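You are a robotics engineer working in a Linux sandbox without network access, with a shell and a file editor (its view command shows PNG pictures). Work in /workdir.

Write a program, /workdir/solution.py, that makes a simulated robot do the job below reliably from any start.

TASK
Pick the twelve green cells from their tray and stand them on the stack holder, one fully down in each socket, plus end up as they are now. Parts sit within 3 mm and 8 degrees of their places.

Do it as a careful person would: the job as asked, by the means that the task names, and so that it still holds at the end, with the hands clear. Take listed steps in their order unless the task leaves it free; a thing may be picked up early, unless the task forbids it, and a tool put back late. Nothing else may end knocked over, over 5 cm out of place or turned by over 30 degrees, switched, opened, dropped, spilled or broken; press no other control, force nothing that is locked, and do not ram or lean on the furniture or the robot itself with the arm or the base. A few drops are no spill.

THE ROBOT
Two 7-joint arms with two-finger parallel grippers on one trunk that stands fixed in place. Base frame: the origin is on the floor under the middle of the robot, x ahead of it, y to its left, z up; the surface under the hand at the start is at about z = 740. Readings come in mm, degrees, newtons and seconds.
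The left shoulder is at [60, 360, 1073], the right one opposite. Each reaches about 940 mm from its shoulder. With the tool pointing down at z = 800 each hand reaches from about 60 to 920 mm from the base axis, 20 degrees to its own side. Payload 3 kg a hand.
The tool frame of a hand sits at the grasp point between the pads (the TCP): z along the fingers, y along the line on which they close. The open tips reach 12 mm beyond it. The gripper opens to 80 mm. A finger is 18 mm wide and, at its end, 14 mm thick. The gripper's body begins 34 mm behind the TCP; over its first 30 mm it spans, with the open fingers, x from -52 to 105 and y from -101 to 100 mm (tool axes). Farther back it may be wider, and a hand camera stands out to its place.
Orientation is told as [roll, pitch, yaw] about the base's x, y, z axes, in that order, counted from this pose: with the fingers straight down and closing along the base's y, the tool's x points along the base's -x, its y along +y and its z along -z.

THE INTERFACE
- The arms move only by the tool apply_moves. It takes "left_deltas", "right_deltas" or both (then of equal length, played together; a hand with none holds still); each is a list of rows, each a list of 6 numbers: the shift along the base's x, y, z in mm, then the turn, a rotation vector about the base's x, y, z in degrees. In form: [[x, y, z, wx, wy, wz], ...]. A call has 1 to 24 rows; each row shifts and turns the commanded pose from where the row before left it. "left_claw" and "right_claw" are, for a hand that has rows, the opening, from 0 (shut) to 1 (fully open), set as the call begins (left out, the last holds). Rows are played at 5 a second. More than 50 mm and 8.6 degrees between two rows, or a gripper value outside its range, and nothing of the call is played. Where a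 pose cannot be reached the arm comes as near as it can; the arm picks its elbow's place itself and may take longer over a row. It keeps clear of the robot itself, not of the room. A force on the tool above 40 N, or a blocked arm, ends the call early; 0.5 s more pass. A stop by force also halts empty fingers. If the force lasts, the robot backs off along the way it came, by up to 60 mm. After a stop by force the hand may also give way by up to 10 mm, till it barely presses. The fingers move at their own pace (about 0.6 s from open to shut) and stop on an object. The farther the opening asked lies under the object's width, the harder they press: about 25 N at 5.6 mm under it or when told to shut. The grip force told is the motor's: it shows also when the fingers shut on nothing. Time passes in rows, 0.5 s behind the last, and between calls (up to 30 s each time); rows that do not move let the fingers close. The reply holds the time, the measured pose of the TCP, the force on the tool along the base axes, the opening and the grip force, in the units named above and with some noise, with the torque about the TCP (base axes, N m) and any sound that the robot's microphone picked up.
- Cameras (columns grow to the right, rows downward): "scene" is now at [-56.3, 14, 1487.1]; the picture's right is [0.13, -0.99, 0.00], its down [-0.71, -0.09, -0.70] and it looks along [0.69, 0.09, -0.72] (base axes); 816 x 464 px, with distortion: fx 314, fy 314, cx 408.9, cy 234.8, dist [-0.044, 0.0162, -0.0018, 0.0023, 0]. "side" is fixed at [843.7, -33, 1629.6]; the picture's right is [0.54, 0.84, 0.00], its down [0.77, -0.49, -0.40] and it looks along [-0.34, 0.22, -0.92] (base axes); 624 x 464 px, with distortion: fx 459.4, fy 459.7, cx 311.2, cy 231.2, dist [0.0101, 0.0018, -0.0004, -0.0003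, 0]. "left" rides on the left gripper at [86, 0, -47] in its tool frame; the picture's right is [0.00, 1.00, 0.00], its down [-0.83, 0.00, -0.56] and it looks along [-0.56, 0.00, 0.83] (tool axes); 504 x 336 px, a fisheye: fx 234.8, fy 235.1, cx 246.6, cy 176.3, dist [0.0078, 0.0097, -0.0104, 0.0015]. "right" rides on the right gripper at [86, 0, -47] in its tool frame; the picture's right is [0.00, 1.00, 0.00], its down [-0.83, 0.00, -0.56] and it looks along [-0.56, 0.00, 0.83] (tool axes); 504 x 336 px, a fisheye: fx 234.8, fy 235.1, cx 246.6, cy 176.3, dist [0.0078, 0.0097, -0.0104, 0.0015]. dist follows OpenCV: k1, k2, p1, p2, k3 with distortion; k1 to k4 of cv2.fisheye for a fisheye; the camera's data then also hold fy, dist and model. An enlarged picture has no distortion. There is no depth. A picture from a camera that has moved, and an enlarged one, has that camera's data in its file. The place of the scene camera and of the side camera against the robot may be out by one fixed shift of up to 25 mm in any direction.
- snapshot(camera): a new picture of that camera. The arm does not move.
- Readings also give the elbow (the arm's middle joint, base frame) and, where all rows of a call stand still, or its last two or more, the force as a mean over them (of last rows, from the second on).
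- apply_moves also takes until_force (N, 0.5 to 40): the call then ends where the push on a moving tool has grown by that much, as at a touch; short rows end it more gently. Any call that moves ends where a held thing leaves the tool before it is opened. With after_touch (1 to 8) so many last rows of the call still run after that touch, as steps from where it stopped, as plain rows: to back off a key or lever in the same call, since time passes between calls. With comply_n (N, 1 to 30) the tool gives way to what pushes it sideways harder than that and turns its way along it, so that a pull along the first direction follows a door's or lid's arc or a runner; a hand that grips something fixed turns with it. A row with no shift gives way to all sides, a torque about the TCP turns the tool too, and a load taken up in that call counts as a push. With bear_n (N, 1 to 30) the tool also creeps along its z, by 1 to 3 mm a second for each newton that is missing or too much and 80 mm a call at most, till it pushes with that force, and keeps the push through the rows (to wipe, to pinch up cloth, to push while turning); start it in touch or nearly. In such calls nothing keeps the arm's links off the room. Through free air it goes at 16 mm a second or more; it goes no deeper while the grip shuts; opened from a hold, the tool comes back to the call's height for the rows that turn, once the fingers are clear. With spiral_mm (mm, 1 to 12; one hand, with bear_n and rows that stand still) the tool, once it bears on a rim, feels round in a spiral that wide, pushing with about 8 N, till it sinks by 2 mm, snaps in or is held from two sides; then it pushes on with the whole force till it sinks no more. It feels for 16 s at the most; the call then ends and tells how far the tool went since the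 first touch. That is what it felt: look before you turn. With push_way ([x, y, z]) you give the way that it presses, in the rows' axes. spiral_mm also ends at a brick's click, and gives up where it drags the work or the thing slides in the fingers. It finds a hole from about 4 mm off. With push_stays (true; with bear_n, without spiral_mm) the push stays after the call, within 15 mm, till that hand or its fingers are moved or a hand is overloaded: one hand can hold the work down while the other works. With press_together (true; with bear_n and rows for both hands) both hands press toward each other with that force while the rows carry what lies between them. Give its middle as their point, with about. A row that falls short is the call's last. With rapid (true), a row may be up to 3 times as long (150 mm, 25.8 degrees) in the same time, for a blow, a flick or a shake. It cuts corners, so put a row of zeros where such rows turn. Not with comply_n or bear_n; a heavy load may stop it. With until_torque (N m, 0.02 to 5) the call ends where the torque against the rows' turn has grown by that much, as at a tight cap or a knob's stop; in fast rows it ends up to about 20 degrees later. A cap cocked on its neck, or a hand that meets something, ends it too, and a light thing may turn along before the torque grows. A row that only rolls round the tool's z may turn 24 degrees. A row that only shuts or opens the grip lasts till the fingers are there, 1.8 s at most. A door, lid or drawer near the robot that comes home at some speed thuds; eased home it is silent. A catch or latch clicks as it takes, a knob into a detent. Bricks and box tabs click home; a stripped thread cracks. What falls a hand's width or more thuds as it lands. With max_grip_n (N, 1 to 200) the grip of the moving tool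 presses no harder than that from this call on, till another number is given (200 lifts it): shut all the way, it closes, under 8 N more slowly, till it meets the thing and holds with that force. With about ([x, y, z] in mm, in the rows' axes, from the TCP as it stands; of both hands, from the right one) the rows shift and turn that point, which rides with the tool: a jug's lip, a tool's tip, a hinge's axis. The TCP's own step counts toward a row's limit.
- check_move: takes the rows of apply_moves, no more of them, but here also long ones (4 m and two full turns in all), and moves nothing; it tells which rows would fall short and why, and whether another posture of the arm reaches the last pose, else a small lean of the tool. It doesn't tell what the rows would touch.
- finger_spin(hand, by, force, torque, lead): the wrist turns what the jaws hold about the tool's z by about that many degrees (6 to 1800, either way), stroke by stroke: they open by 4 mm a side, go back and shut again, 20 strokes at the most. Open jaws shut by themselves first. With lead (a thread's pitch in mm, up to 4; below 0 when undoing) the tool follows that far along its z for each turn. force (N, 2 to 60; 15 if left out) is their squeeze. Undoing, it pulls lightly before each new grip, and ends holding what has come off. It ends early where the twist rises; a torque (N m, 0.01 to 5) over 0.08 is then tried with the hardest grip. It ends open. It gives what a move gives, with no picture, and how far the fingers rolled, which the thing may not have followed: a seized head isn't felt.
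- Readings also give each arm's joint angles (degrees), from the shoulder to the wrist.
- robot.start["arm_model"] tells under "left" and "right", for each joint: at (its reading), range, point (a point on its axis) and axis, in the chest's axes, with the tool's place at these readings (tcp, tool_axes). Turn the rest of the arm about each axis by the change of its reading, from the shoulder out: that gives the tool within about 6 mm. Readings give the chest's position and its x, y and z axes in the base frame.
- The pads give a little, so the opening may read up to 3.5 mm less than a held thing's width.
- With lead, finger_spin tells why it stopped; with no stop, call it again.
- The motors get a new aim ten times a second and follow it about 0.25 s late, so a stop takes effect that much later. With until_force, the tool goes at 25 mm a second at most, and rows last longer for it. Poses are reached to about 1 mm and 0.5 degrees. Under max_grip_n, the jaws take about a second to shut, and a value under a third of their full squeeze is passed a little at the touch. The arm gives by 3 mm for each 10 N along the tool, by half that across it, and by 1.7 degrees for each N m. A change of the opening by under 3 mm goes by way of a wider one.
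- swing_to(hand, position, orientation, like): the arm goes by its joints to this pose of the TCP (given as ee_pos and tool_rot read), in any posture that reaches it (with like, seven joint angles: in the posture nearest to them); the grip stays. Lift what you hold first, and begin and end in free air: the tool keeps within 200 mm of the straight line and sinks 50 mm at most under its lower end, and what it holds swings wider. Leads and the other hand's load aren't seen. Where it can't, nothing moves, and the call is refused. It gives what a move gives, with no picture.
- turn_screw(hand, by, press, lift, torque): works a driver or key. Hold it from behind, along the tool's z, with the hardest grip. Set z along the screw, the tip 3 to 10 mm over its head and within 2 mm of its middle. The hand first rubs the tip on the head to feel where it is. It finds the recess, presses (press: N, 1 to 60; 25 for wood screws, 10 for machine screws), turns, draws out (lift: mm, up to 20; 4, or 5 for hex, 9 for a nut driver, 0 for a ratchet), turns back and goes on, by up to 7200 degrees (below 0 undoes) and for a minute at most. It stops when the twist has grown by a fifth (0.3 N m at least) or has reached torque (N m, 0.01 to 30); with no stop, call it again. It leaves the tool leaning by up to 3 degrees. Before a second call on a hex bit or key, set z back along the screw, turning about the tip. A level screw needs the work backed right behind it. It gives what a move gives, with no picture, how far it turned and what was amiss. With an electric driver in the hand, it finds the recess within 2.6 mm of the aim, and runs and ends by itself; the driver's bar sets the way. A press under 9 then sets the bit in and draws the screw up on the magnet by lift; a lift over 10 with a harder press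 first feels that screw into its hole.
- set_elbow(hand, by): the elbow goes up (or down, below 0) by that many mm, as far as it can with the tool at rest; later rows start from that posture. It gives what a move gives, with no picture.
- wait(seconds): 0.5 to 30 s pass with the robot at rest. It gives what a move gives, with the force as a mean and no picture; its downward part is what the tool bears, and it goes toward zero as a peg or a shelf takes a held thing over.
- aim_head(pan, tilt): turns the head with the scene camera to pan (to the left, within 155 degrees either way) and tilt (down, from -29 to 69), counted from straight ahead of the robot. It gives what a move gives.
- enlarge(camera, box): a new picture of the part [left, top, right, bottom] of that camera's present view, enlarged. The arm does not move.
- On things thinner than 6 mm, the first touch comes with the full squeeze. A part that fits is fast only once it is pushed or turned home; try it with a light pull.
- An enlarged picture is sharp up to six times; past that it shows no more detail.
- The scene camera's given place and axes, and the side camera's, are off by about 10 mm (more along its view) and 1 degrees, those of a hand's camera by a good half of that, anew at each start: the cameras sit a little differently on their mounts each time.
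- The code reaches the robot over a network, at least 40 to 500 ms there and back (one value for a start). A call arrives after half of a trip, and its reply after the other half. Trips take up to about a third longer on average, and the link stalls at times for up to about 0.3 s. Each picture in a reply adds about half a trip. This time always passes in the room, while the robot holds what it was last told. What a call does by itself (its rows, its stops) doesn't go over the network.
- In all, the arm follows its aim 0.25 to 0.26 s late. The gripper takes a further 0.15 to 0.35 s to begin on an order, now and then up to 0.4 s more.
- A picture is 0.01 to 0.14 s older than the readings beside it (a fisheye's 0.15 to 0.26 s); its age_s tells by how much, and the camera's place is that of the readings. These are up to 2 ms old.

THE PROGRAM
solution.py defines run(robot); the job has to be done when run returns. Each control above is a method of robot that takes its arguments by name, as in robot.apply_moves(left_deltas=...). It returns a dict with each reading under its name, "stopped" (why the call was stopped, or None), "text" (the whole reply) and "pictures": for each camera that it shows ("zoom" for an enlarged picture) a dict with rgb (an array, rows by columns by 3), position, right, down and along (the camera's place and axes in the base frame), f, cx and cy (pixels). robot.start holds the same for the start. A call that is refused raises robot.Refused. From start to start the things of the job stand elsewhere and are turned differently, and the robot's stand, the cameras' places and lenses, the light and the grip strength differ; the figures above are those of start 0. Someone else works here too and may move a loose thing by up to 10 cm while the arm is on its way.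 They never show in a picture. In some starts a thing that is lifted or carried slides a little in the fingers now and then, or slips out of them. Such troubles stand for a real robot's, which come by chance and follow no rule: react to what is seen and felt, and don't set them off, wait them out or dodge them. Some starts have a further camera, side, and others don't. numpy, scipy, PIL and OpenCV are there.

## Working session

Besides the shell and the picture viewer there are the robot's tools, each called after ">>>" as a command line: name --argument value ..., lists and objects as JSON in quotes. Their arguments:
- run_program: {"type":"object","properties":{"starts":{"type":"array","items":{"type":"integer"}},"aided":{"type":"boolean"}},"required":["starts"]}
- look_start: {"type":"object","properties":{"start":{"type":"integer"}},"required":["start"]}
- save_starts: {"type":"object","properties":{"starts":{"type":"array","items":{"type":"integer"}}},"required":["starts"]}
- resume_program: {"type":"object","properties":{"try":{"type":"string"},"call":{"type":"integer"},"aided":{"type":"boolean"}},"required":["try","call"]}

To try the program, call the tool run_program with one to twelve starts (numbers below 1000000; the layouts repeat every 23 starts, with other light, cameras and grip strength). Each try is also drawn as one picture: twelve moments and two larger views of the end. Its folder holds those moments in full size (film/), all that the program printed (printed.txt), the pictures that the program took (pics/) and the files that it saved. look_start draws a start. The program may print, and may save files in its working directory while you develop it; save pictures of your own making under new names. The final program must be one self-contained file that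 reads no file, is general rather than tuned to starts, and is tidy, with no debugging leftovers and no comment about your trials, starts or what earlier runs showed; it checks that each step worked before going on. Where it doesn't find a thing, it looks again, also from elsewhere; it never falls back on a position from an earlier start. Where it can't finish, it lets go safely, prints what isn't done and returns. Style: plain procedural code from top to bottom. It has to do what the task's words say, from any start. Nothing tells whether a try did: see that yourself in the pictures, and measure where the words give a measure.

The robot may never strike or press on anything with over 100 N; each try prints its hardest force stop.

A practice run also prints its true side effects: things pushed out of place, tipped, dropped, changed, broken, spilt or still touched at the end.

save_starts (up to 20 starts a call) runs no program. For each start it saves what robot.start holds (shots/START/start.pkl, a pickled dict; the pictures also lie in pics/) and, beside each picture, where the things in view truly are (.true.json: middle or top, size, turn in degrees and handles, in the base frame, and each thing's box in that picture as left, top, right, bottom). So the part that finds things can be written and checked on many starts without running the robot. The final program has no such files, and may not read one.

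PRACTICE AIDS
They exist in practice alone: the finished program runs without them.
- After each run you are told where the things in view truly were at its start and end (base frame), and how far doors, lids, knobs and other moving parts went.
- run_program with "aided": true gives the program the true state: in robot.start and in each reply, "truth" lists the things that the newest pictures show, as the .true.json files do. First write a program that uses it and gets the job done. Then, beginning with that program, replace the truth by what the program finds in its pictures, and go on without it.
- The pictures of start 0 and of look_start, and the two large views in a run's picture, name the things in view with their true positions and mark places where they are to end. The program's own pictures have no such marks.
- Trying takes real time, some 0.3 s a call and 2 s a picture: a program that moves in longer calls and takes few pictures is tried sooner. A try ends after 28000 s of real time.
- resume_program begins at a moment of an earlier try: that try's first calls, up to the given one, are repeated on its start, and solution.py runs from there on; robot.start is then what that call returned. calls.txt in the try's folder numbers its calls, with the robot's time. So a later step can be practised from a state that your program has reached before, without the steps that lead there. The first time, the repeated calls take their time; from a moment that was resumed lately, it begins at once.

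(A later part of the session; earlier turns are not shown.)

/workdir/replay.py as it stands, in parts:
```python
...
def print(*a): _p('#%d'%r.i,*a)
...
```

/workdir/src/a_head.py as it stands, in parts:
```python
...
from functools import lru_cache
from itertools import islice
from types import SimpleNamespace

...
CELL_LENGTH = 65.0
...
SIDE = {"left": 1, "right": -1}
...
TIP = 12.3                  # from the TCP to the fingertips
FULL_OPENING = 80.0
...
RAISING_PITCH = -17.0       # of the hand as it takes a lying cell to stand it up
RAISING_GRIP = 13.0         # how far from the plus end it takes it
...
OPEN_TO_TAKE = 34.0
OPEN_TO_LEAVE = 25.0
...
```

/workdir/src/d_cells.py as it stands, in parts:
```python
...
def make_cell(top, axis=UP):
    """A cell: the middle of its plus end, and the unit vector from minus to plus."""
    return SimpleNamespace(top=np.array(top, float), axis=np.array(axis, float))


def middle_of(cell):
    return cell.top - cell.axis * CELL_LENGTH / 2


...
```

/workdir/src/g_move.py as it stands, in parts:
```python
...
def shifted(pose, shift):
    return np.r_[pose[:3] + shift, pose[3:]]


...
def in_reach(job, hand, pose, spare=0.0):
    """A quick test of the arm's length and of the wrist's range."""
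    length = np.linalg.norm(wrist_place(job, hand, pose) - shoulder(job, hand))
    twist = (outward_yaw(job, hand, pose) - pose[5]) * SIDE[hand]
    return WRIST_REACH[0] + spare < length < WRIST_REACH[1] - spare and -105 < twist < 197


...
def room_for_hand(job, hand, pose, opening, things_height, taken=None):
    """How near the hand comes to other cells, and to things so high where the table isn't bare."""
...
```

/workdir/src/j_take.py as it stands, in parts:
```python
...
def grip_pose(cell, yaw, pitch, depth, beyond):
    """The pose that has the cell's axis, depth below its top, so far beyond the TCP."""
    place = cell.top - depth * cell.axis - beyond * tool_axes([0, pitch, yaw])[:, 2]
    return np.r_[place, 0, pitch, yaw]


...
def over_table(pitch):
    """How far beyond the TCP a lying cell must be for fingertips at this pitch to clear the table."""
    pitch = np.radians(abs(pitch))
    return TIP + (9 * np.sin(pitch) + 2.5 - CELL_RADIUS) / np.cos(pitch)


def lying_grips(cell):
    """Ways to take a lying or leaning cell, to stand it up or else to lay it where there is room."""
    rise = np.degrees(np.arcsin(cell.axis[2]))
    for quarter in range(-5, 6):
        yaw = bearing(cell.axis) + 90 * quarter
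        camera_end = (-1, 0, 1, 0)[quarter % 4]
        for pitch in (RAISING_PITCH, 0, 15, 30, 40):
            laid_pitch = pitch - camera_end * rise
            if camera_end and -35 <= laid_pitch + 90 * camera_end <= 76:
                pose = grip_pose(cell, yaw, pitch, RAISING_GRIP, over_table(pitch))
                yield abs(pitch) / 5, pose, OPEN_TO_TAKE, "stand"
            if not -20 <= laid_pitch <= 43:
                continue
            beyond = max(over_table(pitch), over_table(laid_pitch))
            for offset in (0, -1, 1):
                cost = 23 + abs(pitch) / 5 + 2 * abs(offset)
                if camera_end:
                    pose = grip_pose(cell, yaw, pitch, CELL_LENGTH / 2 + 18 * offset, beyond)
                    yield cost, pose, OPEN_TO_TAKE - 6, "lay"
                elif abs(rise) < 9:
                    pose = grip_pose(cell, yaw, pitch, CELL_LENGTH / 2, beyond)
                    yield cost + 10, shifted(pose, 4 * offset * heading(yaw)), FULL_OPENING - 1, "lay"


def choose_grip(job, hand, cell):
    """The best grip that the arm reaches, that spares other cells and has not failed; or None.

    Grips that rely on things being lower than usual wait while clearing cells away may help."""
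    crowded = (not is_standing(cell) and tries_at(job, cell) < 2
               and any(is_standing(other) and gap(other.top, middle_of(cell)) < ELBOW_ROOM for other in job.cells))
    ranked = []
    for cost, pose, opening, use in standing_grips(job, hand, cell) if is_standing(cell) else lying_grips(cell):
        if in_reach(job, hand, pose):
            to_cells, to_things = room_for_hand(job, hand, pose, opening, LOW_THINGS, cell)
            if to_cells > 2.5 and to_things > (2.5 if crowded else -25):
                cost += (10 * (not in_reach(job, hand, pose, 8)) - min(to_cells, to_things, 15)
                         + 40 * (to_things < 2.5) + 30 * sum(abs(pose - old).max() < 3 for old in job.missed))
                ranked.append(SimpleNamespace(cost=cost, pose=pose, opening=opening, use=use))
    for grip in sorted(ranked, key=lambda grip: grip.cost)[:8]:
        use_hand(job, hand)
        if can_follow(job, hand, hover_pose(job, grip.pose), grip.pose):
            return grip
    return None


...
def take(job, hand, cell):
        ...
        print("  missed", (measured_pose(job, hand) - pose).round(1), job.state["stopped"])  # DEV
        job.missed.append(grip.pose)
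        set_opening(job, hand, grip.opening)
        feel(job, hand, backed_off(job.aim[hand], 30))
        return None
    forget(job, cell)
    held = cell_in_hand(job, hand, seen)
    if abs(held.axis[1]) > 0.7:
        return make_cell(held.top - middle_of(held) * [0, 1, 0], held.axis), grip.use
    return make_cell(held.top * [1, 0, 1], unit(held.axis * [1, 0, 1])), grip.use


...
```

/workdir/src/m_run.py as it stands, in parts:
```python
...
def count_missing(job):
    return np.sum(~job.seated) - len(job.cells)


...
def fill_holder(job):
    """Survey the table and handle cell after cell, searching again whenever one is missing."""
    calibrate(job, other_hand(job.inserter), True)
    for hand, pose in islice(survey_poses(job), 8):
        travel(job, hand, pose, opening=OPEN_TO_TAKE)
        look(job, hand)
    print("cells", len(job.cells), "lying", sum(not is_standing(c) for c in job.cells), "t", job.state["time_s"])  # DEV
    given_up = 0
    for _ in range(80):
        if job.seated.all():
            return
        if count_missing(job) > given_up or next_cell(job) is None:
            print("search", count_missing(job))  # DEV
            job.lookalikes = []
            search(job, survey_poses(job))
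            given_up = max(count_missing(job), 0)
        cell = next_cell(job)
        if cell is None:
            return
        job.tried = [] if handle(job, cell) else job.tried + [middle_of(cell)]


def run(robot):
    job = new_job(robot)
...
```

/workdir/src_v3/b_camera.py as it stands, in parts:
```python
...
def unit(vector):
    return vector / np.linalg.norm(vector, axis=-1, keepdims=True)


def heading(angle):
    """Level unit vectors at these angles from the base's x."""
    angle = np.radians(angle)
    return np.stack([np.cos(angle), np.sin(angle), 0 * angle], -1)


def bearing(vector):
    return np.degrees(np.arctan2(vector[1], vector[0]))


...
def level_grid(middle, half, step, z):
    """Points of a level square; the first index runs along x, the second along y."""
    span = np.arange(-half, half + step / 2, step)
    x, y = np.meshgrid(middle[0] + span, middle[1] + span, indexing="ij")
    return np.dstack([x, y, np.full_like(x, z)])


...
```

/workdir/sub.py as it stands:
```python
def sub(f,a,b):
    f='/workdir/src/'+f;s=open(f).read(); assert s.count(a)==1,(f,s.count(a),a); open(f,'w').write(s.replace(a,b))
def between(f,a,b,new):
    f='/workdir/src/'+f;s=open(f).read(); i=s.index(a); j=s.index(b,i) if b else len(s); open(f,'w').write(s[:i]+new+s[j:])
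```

View /tmp/m.png

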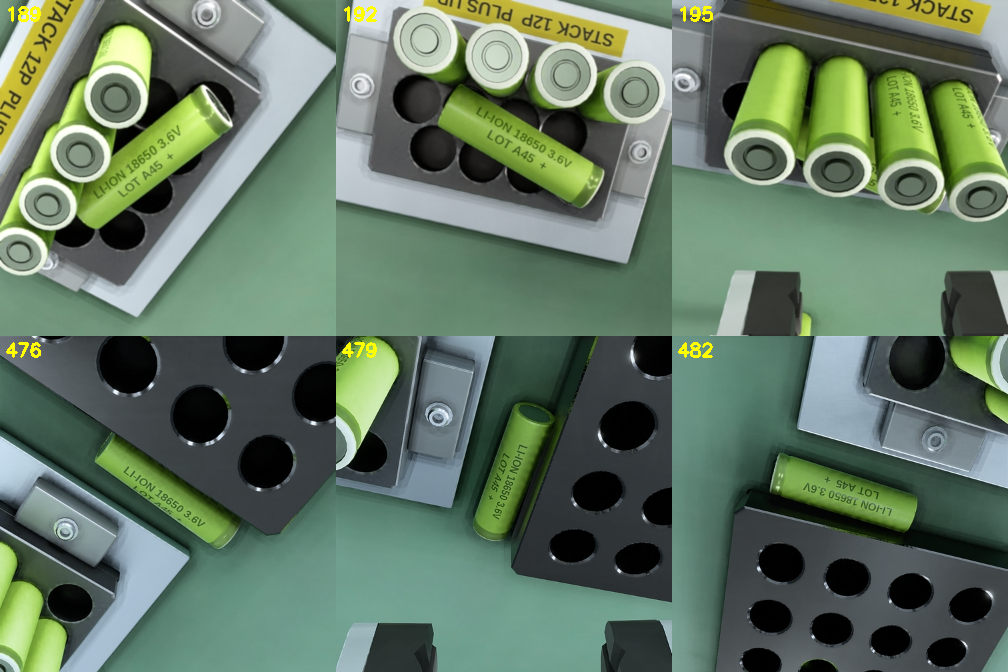

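```bash
cd /workdir && cat > /tmp/p5.py <<'E'
exec(open('/workdir/sub.py').read())
sub('a_head.py','from itertools import islice\n','from itertools import islice, product\n')
between('j_take.py','def lying_grips(','def choose_grip(','''def lying_grips(cell):
    """Ways to take a lying or leaning cell, to stand it up or else to lay it where there is room.

    For tight places the fingers may also come askew, less deep, off centre or on the two ends."""
    rise = np.degrees(np.arcsin(cell.axis[2]))
    for quarter, pitch in product(range(-5, 6), (RAISING_PITCH, 0, 15, 30, 40)):
        yaw = bearing(cell.axis) + 90 * quarter
        camera_end = (-1, 0, 1, 0)[quarter % 4]
        laid_pitch = pitch - camera_end * rise
        if camera_end and -35 <= laid_pitch + 90 * camera_end <= 76:
            yield abs(pitch) / 5, grip_pose(cell, yaw, pitch, RAISING_GRIP, over_table(pitch)), OPEN_TO_TAKE, "stand"
        if not -20 <= laid_pitch <= 43:
            continue
        for skew, shallower, offset in product((0, -12, 12), (0, 1, 2), range(-3, 4)):
            cost = 23 + abs(pitch) / 5 + abs(skew) / 2 + 5 * shallower + abs(offset)
            beyond = max(over_table(pitch), over_table(laid_pitch)) + shallower * (2.5 if camera_end else 4.5)
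            if camera_end and beyond < TIP - 0.5:
                pose = grip_pose(cell, yaw + skew, pitch, CELL_LENGTH / 2 + 9 * offset, beyond)
                yield cost, pose, OPEN_TO_LEAVE + 2, "lay"
            elif not camera_end and abs(rise) < 9 and beyond < TIP + 3:
                pose = grip_pose(cell, yaw + skew, pitch, CELL_LENGTH / 2, beyond)
                yield cost + 10, shifted(pose, 2.5 * offset * heading(yaw)), FULL_OPENING - 3, "lay"


''')
sub('j_take.py','''        return make_cell(held.top - middle_of(held) * [0, 1, 0], held.axis), grip.use
''','''        axis = np.sign(held.axis) * [0, 1, 0]
        return make_cell(middle_of(held) * [1, 0, 1] + axis * CELL_LENGTH / 2, axis), grip.use
''')
between('m_run.py','''    given_up = 0
''','''        if count_missing(job) > given_up''','''    given_up = most_seated = stalled = 0
    while not job.seated.all() and stalled < 30:
''')
sub('m_run.py','''job.tried + [middle_of(cell)]
''','''job.tried + [middle_of(cell)]
        stalled = 0 if job.seated.sum() > most_seated else stalled + 1
        most_seated = max(most_seated, job.seated.sum())
''')
E
python3 /tmp/p5.py; cat > t22.py <<'E'
exec(open('load.py').read())
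import time
def setup(d,seated):
    mount,H,bare=pickle.load(open(d+'/job.pkl','rb'));floor=level_grid((600,0),700,5.,H[2]-30)[60:220];b=cv2.medianBlur(bare,3)
    s=np.zeros(12,bool);s[:seated]=True
    return SimpleNamespace(state={'chest position':np.array([0,0,1073.])},holder=H,table=H[2]-30,seated=s,cells=[],floor=floor,free=(distance_transform_edt(b)-distance_transform_edt(1-b))*5,missed=[],tried=[])
for d,n,m,a in (('runs/017_start76',4,[697,-209.3,779],[.29,.96,0]),('runs/017_start61',11,[715.7,-172.2,749.5],[1,-.04,0]),('runs/017_start58',11,[888.2,-45.7,749],[-.54,.84,0]),('runs/015_start15',11,[739,-290,757],[.08,-1,0])):
    job=setup(d,n);c=make_cell(m+32.5*unit(np.array(a)),unit(np.array(a)));t=time.time()
    for h in SIDE:
        R=[]
        for cost,pose,op,use in lying_grips(c):
            if in_reach(job,h,pose):
                tc,tt=room_for_hand(job,h,pose,op,32,c)
                R.append((tc,tt,cost+10*(not in_reach(job,h,pose,8))-min(tc,tt,15)+40*(tt<2.5),op,*pose))
        if not R: continue
        R=np.array(R);ok=R[(R[:,0]>2.5)&(R[:,1]>-25)]
        print(d,h,len(R),len(ok),'best to_cells',R[:,0].max().round(1),round(time.time()-t,1));print(ok[np.argsort(ok[:,2])[:3]].round(1))
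E
python3 t22.py
```

```text
runs/017_start76 left 74 0 best to_cells 0.0 0.8
[]
runs/017_start76 right 600 56 best to_cells 15.6 2.2
[[   5.5    4.6   39.4   77.   707.3 -212.4  791.1    0.    15.   -16.8]
 [   5.7    4.6   39.8   77.   707.7 -212.5  791.2    0.   -17.   163.2]
 [   3.1    4.6   39.9   77.   704.9 -211.7  791.1    0.    15.   -16.8]]
runs/017_start61 left 61 0 best to_cells 0.0 0.7
[]
runs/017_start61 right 629 116 best to_cells 35.0 2.3
[[   4.1   -3.4   84.4   77.   715.5 -177.2  755.3    0.     0.   -80.3]
 [   6.2   -6.    86.    77.   715.6 -174.7  755.3    0.     0.   -80.3]
 [   8.4   -8.2   87.2   77.   715.7 -172.2  755.3    0.     0.   -80.3]]
runs/017_start58 right 13 2 best to_cells 27.0 1.2
[[ 27.   13.8  43.2  77.  875.8 -53.7 761.5   0.   30.  212.7]
 [ 26.2  21.9  48.   77.  875.1 -52.3 761.5   0.   30.  200.7]]
runs/015_start15 right 739 6 best to_cells 11.9 2.3
[[   9.1  -20.    94.    27.   741.7 -324.2  765.7    0.    40.   -85.4]
 [  11.9  -16.7   96.7   27.   743.2 -323.9  765.7    0.    40.   -73.4]
 [   6.2  -20.5   99.5   27.   742.5 -314.9  765.7    0.    40.   -73.4]]
```

```bash
cd /workdir && ls && cat build.sh && wc -l src/* && cat e8.py
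```

```text
ba1.py
build.sh
calls.py
devlib.py
devwrap.py
e1.py
e2.py
e3.py
e4.py
e5.py
e6.py
e7.py
e8.py
feat.pkl
fk.py
heldtruth.py
load.py
mkset.py
mont.py
mount0.pkl
pics
rep.py
rep2.py
replay.py
runs
sets
shots
solution.py
src
src_v2
src_v3
start0
sub.py
summ.py
t1.py
t10.py
t11.py
t12.py
t13.py
t14.py
t15.py
t16.py
t17.py
t18.py
t19.py
t2.py
t20.py
t21.py
t22.py
t3.py
t4.py
t5.py
t6.py
t7.py
t8.py
t9.py
#!/bin/bash
# build.sh [experiment file]
cd /workdir; cat src/[a-y]_*.py $1 devwrap.py > solution.py; python3 -m pyflakes solution.py 2>/dev/null | head; python3 -c "import ast;ast.parse(open('solution.py').read())"; wc -l solution.py
   54 src/a_head.py
  122 src/b_camera.py
   65 src/c_holder.py
  123 src/d_cells.py
  103 src/e_fit.py
  209 src/g_move.py
  144 src/h_look.py
  226 src/j_take.py
  187 src/k_put.py
  100 src/m_run.py
 1333 total


_insert = insert
_drops = []
def insert(job, hand, held):
    rng = np.random.default_rng(int(abs(job.robot.start["right_ee_pos"][0]) * 10) + len(_drops))
    if len(_drops) >= 2 or job.seated.sum() < (rng.integers(1, 6), rng.integers(6, 14))[len(_drops)]:
        if len(_drops) >= 2 or job.seated.sum() < 11: return _insert(job, hand, held)
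    _drops.append(1)
    mouth = socket_places(job.holder)[np.flatnonzero(~job.seated)[0]]
    here = job.aim[hand]
    back = unit(here[:2] - mouth[:2]) * rng.choice([0, 0, 15, 30]) + rng.uniform(-3.5, 3.5, 2)
    pose = np.r_[mouth[:2] + back, job.table + CARRY_HEIGHT, 0, 0, filling_yaw(job)]
    travel(job, hand, pose)
    set_opening(job, hand, 40); set_opening(job, hand, 0)
    print("DROPPED at", pose.round(), "seated", job.seated.sum())
    return False
```

```bash
cd /workdir && cat src/a_head.py src/b_camera.py src/c_holder.py src/d_cells.py
```

```text
"""Stand the twelve green cells, plus end up, in the sockets of the stack holder.

The sockets lie so close together that no finger fits between two cells. Each
cell is therefore held by its top few millimetres, felt into its socket and let
go just before the fingertips meet its neighbours. Cells that the inserting
hand cannot take from straight above (far away, or lying) are first stood on a
free spot of the table.

Lengths are in mm, angles in degrees, forces in N. A pose is x, y, z, roll,
pitch, yaw of a hand's TCP; its yaw is counted on, not wrapped.
"""
from functools import lru_cache
from itertools import islice, product
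from types import SimpleNamespace

import cv2
import numpy as np
from scipy.ndimage import distance_transform_edt, gaussian_filter1d, map_coordinates
from scipy.optimize import least_squares
from scipy.spatial.transform import Rotation

# The parts.
CELL_RADIUS = 9.0
CELL_LENGTH = 65.0
GROOVE_RADIUS = 7.4         # the dark line inside the white ring of the plus end
BEVEL = 0.5                 # how far short of its ends a cell's green side stops
SOCKET_RADIUS = 9.5
SOCKET_DEPTH = 14.0
HOLDER_HEIGHT = 30.0
SOCKETS = np.array([[18.0 * row, 20.5 * (place - (1.75 if row == 0 else 1.25)), 0.0]
                    for row in (-1, 0, 1) for place in range(4)])
TABLE_GUESS = 740.0

# The robot.
SIDE = {"left": 1, "right": -1}
TOOL_DOWN = np.diag([-1.0, 1.0, -1.0])
UP = np.array([0.0, 0.0, 1.0])
TIP = 12.3                  # from the TCP to the fingertips
FULL_OPENING = 80.0
WRIST_BACK, WRIST_ASIDE = 207.0, 88.0
WRIST_REACH = (215.0, 716.0)

# The work.
CARRY_HEIGHT = 165.0        # of the TCP over the table
TOP_GRIP = 8.0              # how much of a cell the fingers cover to insert it
ELBOW_ROOM = 160.0          # the hand needs this much room round a lying cell
RAISING_PITCH = -17.0       # of the hand as it takes a lying cell to stand it up
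RAISING_GRIP = 13.0         # how far from the plus end it takes it
TRIES = 4                   # at one cell in one place
OPEN_TO_TAKE = 34.0
OPEN_TO_LEAVE = 25.0
LOW_THINGS = 32.0           # height taken for the tray and the holder
TALL_THINGS = 130.0         # and for anything else on the table
FLOOR_STEP = 5.0            # of the map of the bare table


# ---------------------------------------------------------------- geometry

def unit(vector):
    return vector / np.linalg.norm(vector, axis=-1, keepdims=True)


def heading(angle):
    """Level unit vectors at these angles from the base's x."""
    angle = np.radians(angle)
    return np.stack([np.cos(angle), np.sin(angle), 0 * angle], -1)


def bearing(vector):
    return np.degrees(np.arctan2(vector[1], vector[0]))


def gap(a, b):
    """Distance as seen from above."""
    return np.linalg.norm(np.asarray(a)[..., :2] - np.asarray(b)[..., :2], axis=-1)


def tool_axes(angles):
    return Rotation.from_euler("xyz", angles, degrees=True).as_matrix() @ TOOL_DOWN


def socket_places(holder):
    """Middles of the socket mouths, for a holder given as x, y, z, yaw."""
    return holder[:3] + Rotation.from_euler("z", holder[3], degrees=True).apply(SOCKETS)


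# ---------------------------------------------------------------- pictures

def make_view(picture, position, angles):
    """A hand camera's picture as colour cues, and the tool pose it was taken from.

    Colours are judged against the green mat, which takes out the camera's colour cast."""
    rgb = np.asarray(picture["rgb"], np.float32)
    red, green, blue = cv2.split(cv2.GaussianBlur(rgb, (0, 0), 0.6) + 8)
    mat = (red < 0.88 * green) & (blue > 0.65 * green) & (green > 50)
    redness, blueness = (tint / (np.median(tint[mat]) if mat.mean() > 0.03 else usual)
                         for tint, usual in ((red / green, 0.75), (blue / green, 0.87)))
    light = green / max(np.median(green), 60)
    return SimpleNamespace(
        tcp=np.array(position), axes=tool_axes(angles),
        focal=np.array([picture["f"], picture.get("fy", picture["f"])]),
        centre=np.array([picture["cx"], picture["cy"]]),
        fisheye=picture["dist"] if picture.get("model") == "fisheye" else None,
        light=np.log(green), grey=light, chroma=light * (1 - blue / green),
        white=np.log(light * (redness + blueness) / 2) + np.clip(1.5 * np.log(redness * blueness), 0, 0.33),
        lime=np.clip((0.91 - blueness) / 0.29, 0, 1) * np.clip((1.24 - redness) / 0.1, 0, 1),
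        bare=(abs(blueness - 1) < 0.15) & (abs(redness - 1) < 0.13) & (green > 40))


def place_camera(view, mount):
    """Give a view its camera's place and axes, from the camera's mount on the tool."""
    view.eye = view.tcp + view.axes @ mount[0]
    view.look = view.axes @ mount[1]
    return view


def fisheye_stretch(view, angle):
    return 1 + sum(k * angle ** (2 * n + 2) for n, k in enumerate(view.fisheye))


def project(view, points):
    local = (points - view.eye) @ view.look
    if view.fisheye is None:
        flat = local[..., :2] / np.maximum(local[..., 2:], 1e-3)
    else:
        radius = np.linalg.norm(local[..., :2], axis=-1, keepdims=True) + 1e-9
        angle = np.minimum(np.arctan2(radius, local[..., 2:]), 1.4)
        flat = local[..., :2] / radius * angle * fisheye_stretch(view, angle)
    return view.centre + view.focal * flat


def sample(view, image, points, outside=np.nan):
    """Values of one of the view's cue images where these points of the room show."""
    pixels = project(view, points)
    return map_coordinates(np.asarray(image, np.float32), [pixels[..., 1], pixels[..., 0]],
                           order=1, cval=outside)


def level_grid(middle, half, step, z):
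    """Points of a level square; the first index runs along x, the second along y."""
    span = np.arange(-half, half + step / 2, step)
    x, y = np.meshgrid(middle[0] + span, middle[1] + span, indexing="ij")
    return np.dstack([x, y, np.full_like(x, z)])


def in_clear_view(view, points, slant=50):
    """Which points show well: not too slanted, off the picture's edge, not behind a finger.

    A lower slant limit also keeps farther from the edge and the fingers."""
    ray = points - view.eye
    along_tool = ray @ view.axes
    size = np.array(view.light.shape[::-1])
    pixels = abs(project(view, points) - size / 2) + 1.5 * (60 - slant)
    return ((gap(points, view.eye) < -ray[..., 2] * np.tan(np.radians(slant)))
            & (-along_tool[..., 0] < along_tool[..., 2] * np.tan(np.radians(slant - 3)))
            & (pixels < size / 2 - 4).all(-1) & (np.linalg.norm(pixels, axis=-1) < size[0] / 2))


def edge_offsets(view, image, starts, ways, reach, least):
    """Where a cue falls most sharply along short lines through starts, and which lines had that."""
    steps = np.linspace(-reach, reach, 61)
    profile = sample(view, image, starts[:, None] + steps[:, None] * ways[:, None])
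    seen = np.isfinite(profile).all(1)
    spacing = steps[1] - steps[0]
    fall = -gaussian_filter1d(np.nan_to_num(profile), 0.3 / spacing, axis=1, order=1) / spacing
    best = fall[:, 1:-1].argmax(1) + 1
    before, peak, after = (fall[np.arange(len(best)), best + k] for k in (-1, 0, 1))
    found = seen & (peak > least) & (peak >= before) & (peak >= after)
    return steps[best] + spacing * (after - before) / (2 * (2 * peak - before - after) + 1e-9), found


def off_centre(view, sights, centre, normal):
    """How far from a circle's centre sight lines meet the circle's plane."""
    rays = sights @ view.look.T
    length = ((centre - view.eye) @ normal) / (rays @ normal)
    return np.linalg.norm(view.eye + rays * length[:, None] - centre, axis=1)


# ---------------------------------------------------------------- seeing the holder

def match_holder(view, middle, half, step, z, yaws):
    """Best match of the socket pattern near a place: its score and x, y, z, yaw."""
    grid = level_grid(middle, half, step, z)
    image = np.exp(sample(view, view.light, grid, outside=4.5) / 2)
    patch = level_grid((0, 0), 54, step, 0)
    rim = len(patch) // 2
    best = (-1.0, None)
    for yaw in yaws:
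        holes = gap(patch[:, :, None], socket_places(np.array([0, 0, 0, yaw]))).min(2)
        face = (abs(patch @ heading(yaw)) < 30) & (abs(patch @ heading(yaw + 90)) < 48)
        pattern = np.clip((holes - SOCKET_RADIUS) / 3 + 0.5, 0, 1)
        pattern = (face * (pattern - pattern[face].mean())).astype(np.float32)
        weight = (face / face.sum()).astype(np.float32)
        mean, square, product = (cv2.matchTemplate(a, b, cv2.TM_CCORR) for a, b in
                                 ((image, weight), (image ** 2, weight), (image, pattern)))
        spread = np.sqrt(np.maximum(square - mean ** 2, 0) + 0.3)
        score = product / (spread * face.sum() * pattern[face].std())
        i, j = np.unravel_index(score.argmax(), score.shape)
        if score[i, j] > best[0]:
            best = (score[i, j], np.r_[grid[i + rim, j + rim], yaw])
    return best


def socket_edges(view, holder, reach):
    """Sight lines to the rims of the sockets, and the socket that each belongs to."""
    index = np.repeat(np.arange(len(SOCKETS)), 24)
    ways = heading(np.arange(len(index)) * 15.0)
    starts = socket_places(holder)[index] + SOCKET_RADIUS * ways
    offset, found = edge_offsets(view, -view.light, starts, ways, reach, 0.4)
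    sights = unit((starts + offset[:, None] * ways - view.eye) @ view.look)
    return sights[found], index[found]


def shifted_mount(mount, change):
    turn = Rotation.from_rotvec(change[3:6], degrees=True).as_matrix()
    return mount[0] + change[:3], turn @ mount[1]


def fit_mount(views, mount, holder, holder_known):
    """Fit the camera's mount, and the holder's pose unless known, to the socket rims.

    Gives both and the share of all rim points that agree with them."""
    def unpack(x):
        return shifted_mount(mount, x), holder + x[6:10]

    def misfit(x):
        trial_mount, trial_holder = unpack(x)
        places = socket_places(trial_holder)
        errors = [off_centre(place_camera(view, trial_mount), sights, places[index], UP)
                  - SOCKET_RADIUS - x[10] for view, (sights, index) in zip(views, edges)]
        return np.concatenate(errors + [x * stiffness])

    stiffness = np.array([0.01] * 3 + [0.1] * 3 + [100 if holder_known else 0.001] * 4 + [1])
    edges = [socket_edges(place_camera(view, mount), view.holder, 3.0) for view in views]
    x = np.zeros(11)
    for loss, scale in (("soft_l1", 1.0), ("cauchy", 0.2), ("cauchy", 0.2)):
        x = least_squares(misfit, x, loss=loss, f_scale=scale).x
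        new_mount, new_holder = unpack(x)
        edges = [socket_edges(place_camera(view, new_mount), new_holder, 1.5) for view in views]
    agreeing = np.sum(abs(misfit(x)[:-len(x)]) < 0.5) / (len(views) * len(SOCKETS) * 24)
    return new_mount, new_holder, agreeing


# ---------------------------------------------------------------- seeing the cells

def make_cell(top, axis=UP):
    """A cell: the middle of its plus end, and the unit vector from minus to plus."""
    return SimpleNamespace(top=np.array(top, float), axis=np.array(axis, float))


def middle_of(cell):
    return cell.top - cell.axis * CELL_LENGTH / 2


def turned_round(cell):
    return make_cell(cell.top - CELL_LENGTH * cell.axis, -cell.axis)


def is_standing(cell):
    return cell.axis[2] > 0.9


def cross_axes(axis):
    first = unit(np.cross(axis, UP if abs(axis[2]) < 0.7 else heading(0)))
    return first, np.cross(axis, first)


def circle_ways(axis, count):
    """Unit vectors all round an axis."""
    return heading(np.arange(count) * 360 / count)[:, :2] @ np.array(cross_axes(axis))


def outline_mask(view, cells, margin):
    """The pixels that these cells cover."""
    mask = np.zeros(view.light.shape, np.uint8)
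    for cell in cells:
        pixels = project(view, around_cell(cell, margin)).clip(-2000, 2000).round().astype(np.int32)
        cv2.fillConvexPoly(mask, cv2.convexHull(pixels), 1)
    return mask


def find_rings(view, middle, half, step):
    """Middles of the white rings that show at one height around a place, the clearest first."""
    grid = level_grid(middle, half, step, middle[2])
    image = sample(view, view.white, grid, outside=0.0)
    rises = []
    for way in heading(np.arange(12) * 30.0) / step:
        ring, beyond = (cv2.warpAffine(image, np.float32([[1, 0, -r * way[1]], [0, 1, -r * way[0]]]),
                                       image.shape) for r in (8.0, 10.8))
        rises.append(np.clip(ring - beyond, -0.3, 0.4))
    score = np.mean(rises, 0) - 0.5 * np.std(rises, 0)
    peaks = (score == cv2.dilate(score, np.ones((int(15 / step) | 1,) * 2))) & (score > 0.08)
    return grid[peaks][np.argsort(-score[peaks])]


def green_on_ring(view, cell):
    """How green the rim of a cell's top face is: it is white at the plus end, green at the other."""
    return sample(view, view.lime, cell.top + 8.1 * circle_ways(cell.axis, 16), 0.5).mean()


def ring_whiteness(view, top):
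    """How white a standing cell's ring is, at places all round it."""
    return np.maximum(*(sample(view, view.white, top + r * circle_ways(UP, 16), -1) for r in (7.6, 8.4)))


def is_plus_end(view, top):
    """Whether a ring is that of a standing cell: white, and either on top of a green side
    or, where that does not show, distinct all round."""
    ring, beyond = ring_whiteness(view, top), sample(view, view.white, top + 11.3 * circle_ways(UP, 16), -1)
    near_side = heading(bearing(view.eye - top) + np.array([-25.0, 0.0, 25.0]))
    flank = top + CELL_RADIUS * near_side[:, None] - np.linspace(9, 42, 6)[:, None] * UP
    return (np.percentile(ring, 20) > -0.05 and green_on_ring(view, make_cell(top)) < 0.4
            and (np.percentile(ring - beyond, 25) > 0.06 and sample(view, view.lime, flank, 0).mean() > 0.75
                 or min(ring - beyond) > 0.3 and np.ptp(ring) < 0.65))


def find_standing(view, z):
    """Standing cells with their tops at about the height z."""
    cells = []
    for top in find_rings(view, np.r_[view.eye[:2], z], round(min(1.5 * (view.eye[2] - z), 360)), 1.0):
        if (in_clear_view(view, top, 54) and all(gap(top, cell.top) > 16 for cell in cells)
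                and is_plus_end(view, top)):
            cells.append(make_cell(top))
    return cells


def plus_evidence(view, cell):
    """How much a cell's top looks like the plus end, which has a darker band and a white ring."""
    sight = unit(view.eye - cell.top)
    side = unit(np.cross(cell.axis, sight))
    ways = unit(np.cross(side, cell.axis) + np.linspace(-0.8, 0.8, 7)[:, None] * side)
    band, body = (np.median(sample(view, view.light, cell.top + CELL_RADIUS * ways[:, None]
                                   - np.linspace(*depths, 5)[:, None] * cell.axis, 0))
                  for depths in ((2, 4.5), (7.5, 11)))
    return np.clip(body - band, -0.4, 0.4) + max(sight @ cell.axis - 0.15, 0) * (1 - 2 * green_on_ring(view, cell))


def lying_pattern(patch, angle):
    """Weights that add up green on a lying cell and take off green around it."""
    along, across = abs(patch @ heading(angle)), abs(patch @ heading(angle + 90))
    inside = np.clip(np.minimum(CELL_LENGTH / 2 - along, CELL_RADIUS - across) / 2 + 0.5, 0, 1)
    around = (along < CELL_LENGTH / 2 + 8) & (across < CELL_RADIUS + 8)
    return ((inside - 0.3 * around * (1 - inside)) / inside.sum()).astype(np.float32)


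def find_lying(view, table, standing):
    """Lying cells, found in the green that no standing cell explains; either end may be plus."""
    z = table + CELL_RADIUS
    grid = level_grid(view.eye, round(min(1.5 * (view.eye[2] - z), 440)), 2.0, z)
    image = sample(view, view.lime * (1 - outline_mask(view, standing, 2.5)), grid, outside=0.0)
    patch = level_grid((0, 0), 46, 2.0, 0)
    angles = np.arange(0, 180, 7.5)
    cells = []
    while cv2.blur(image, (7, 7)).max() > 0.5:
        scores = np.array([cv2.filter2D(image, -1, lying_pattern(patch, a)) for a in angles])
        k, i, j = np.unravel_index(scores.argmax(), scores.shape)
        if scores[k, i, j] < 0.4:
            break
        middle, axis = grid[i, j], heading(angles[k])
        image[(abs((grid - middle) @ axis) < 42)
              & (abs((grid - middle) @ np.cross(UP, axis)) < 13)] = 0
        if in_clear_view(view, middle, 48):
            cells.append(make_cell(middle + axis * CELL_LENGTH / 2, axis))
    return cells
```

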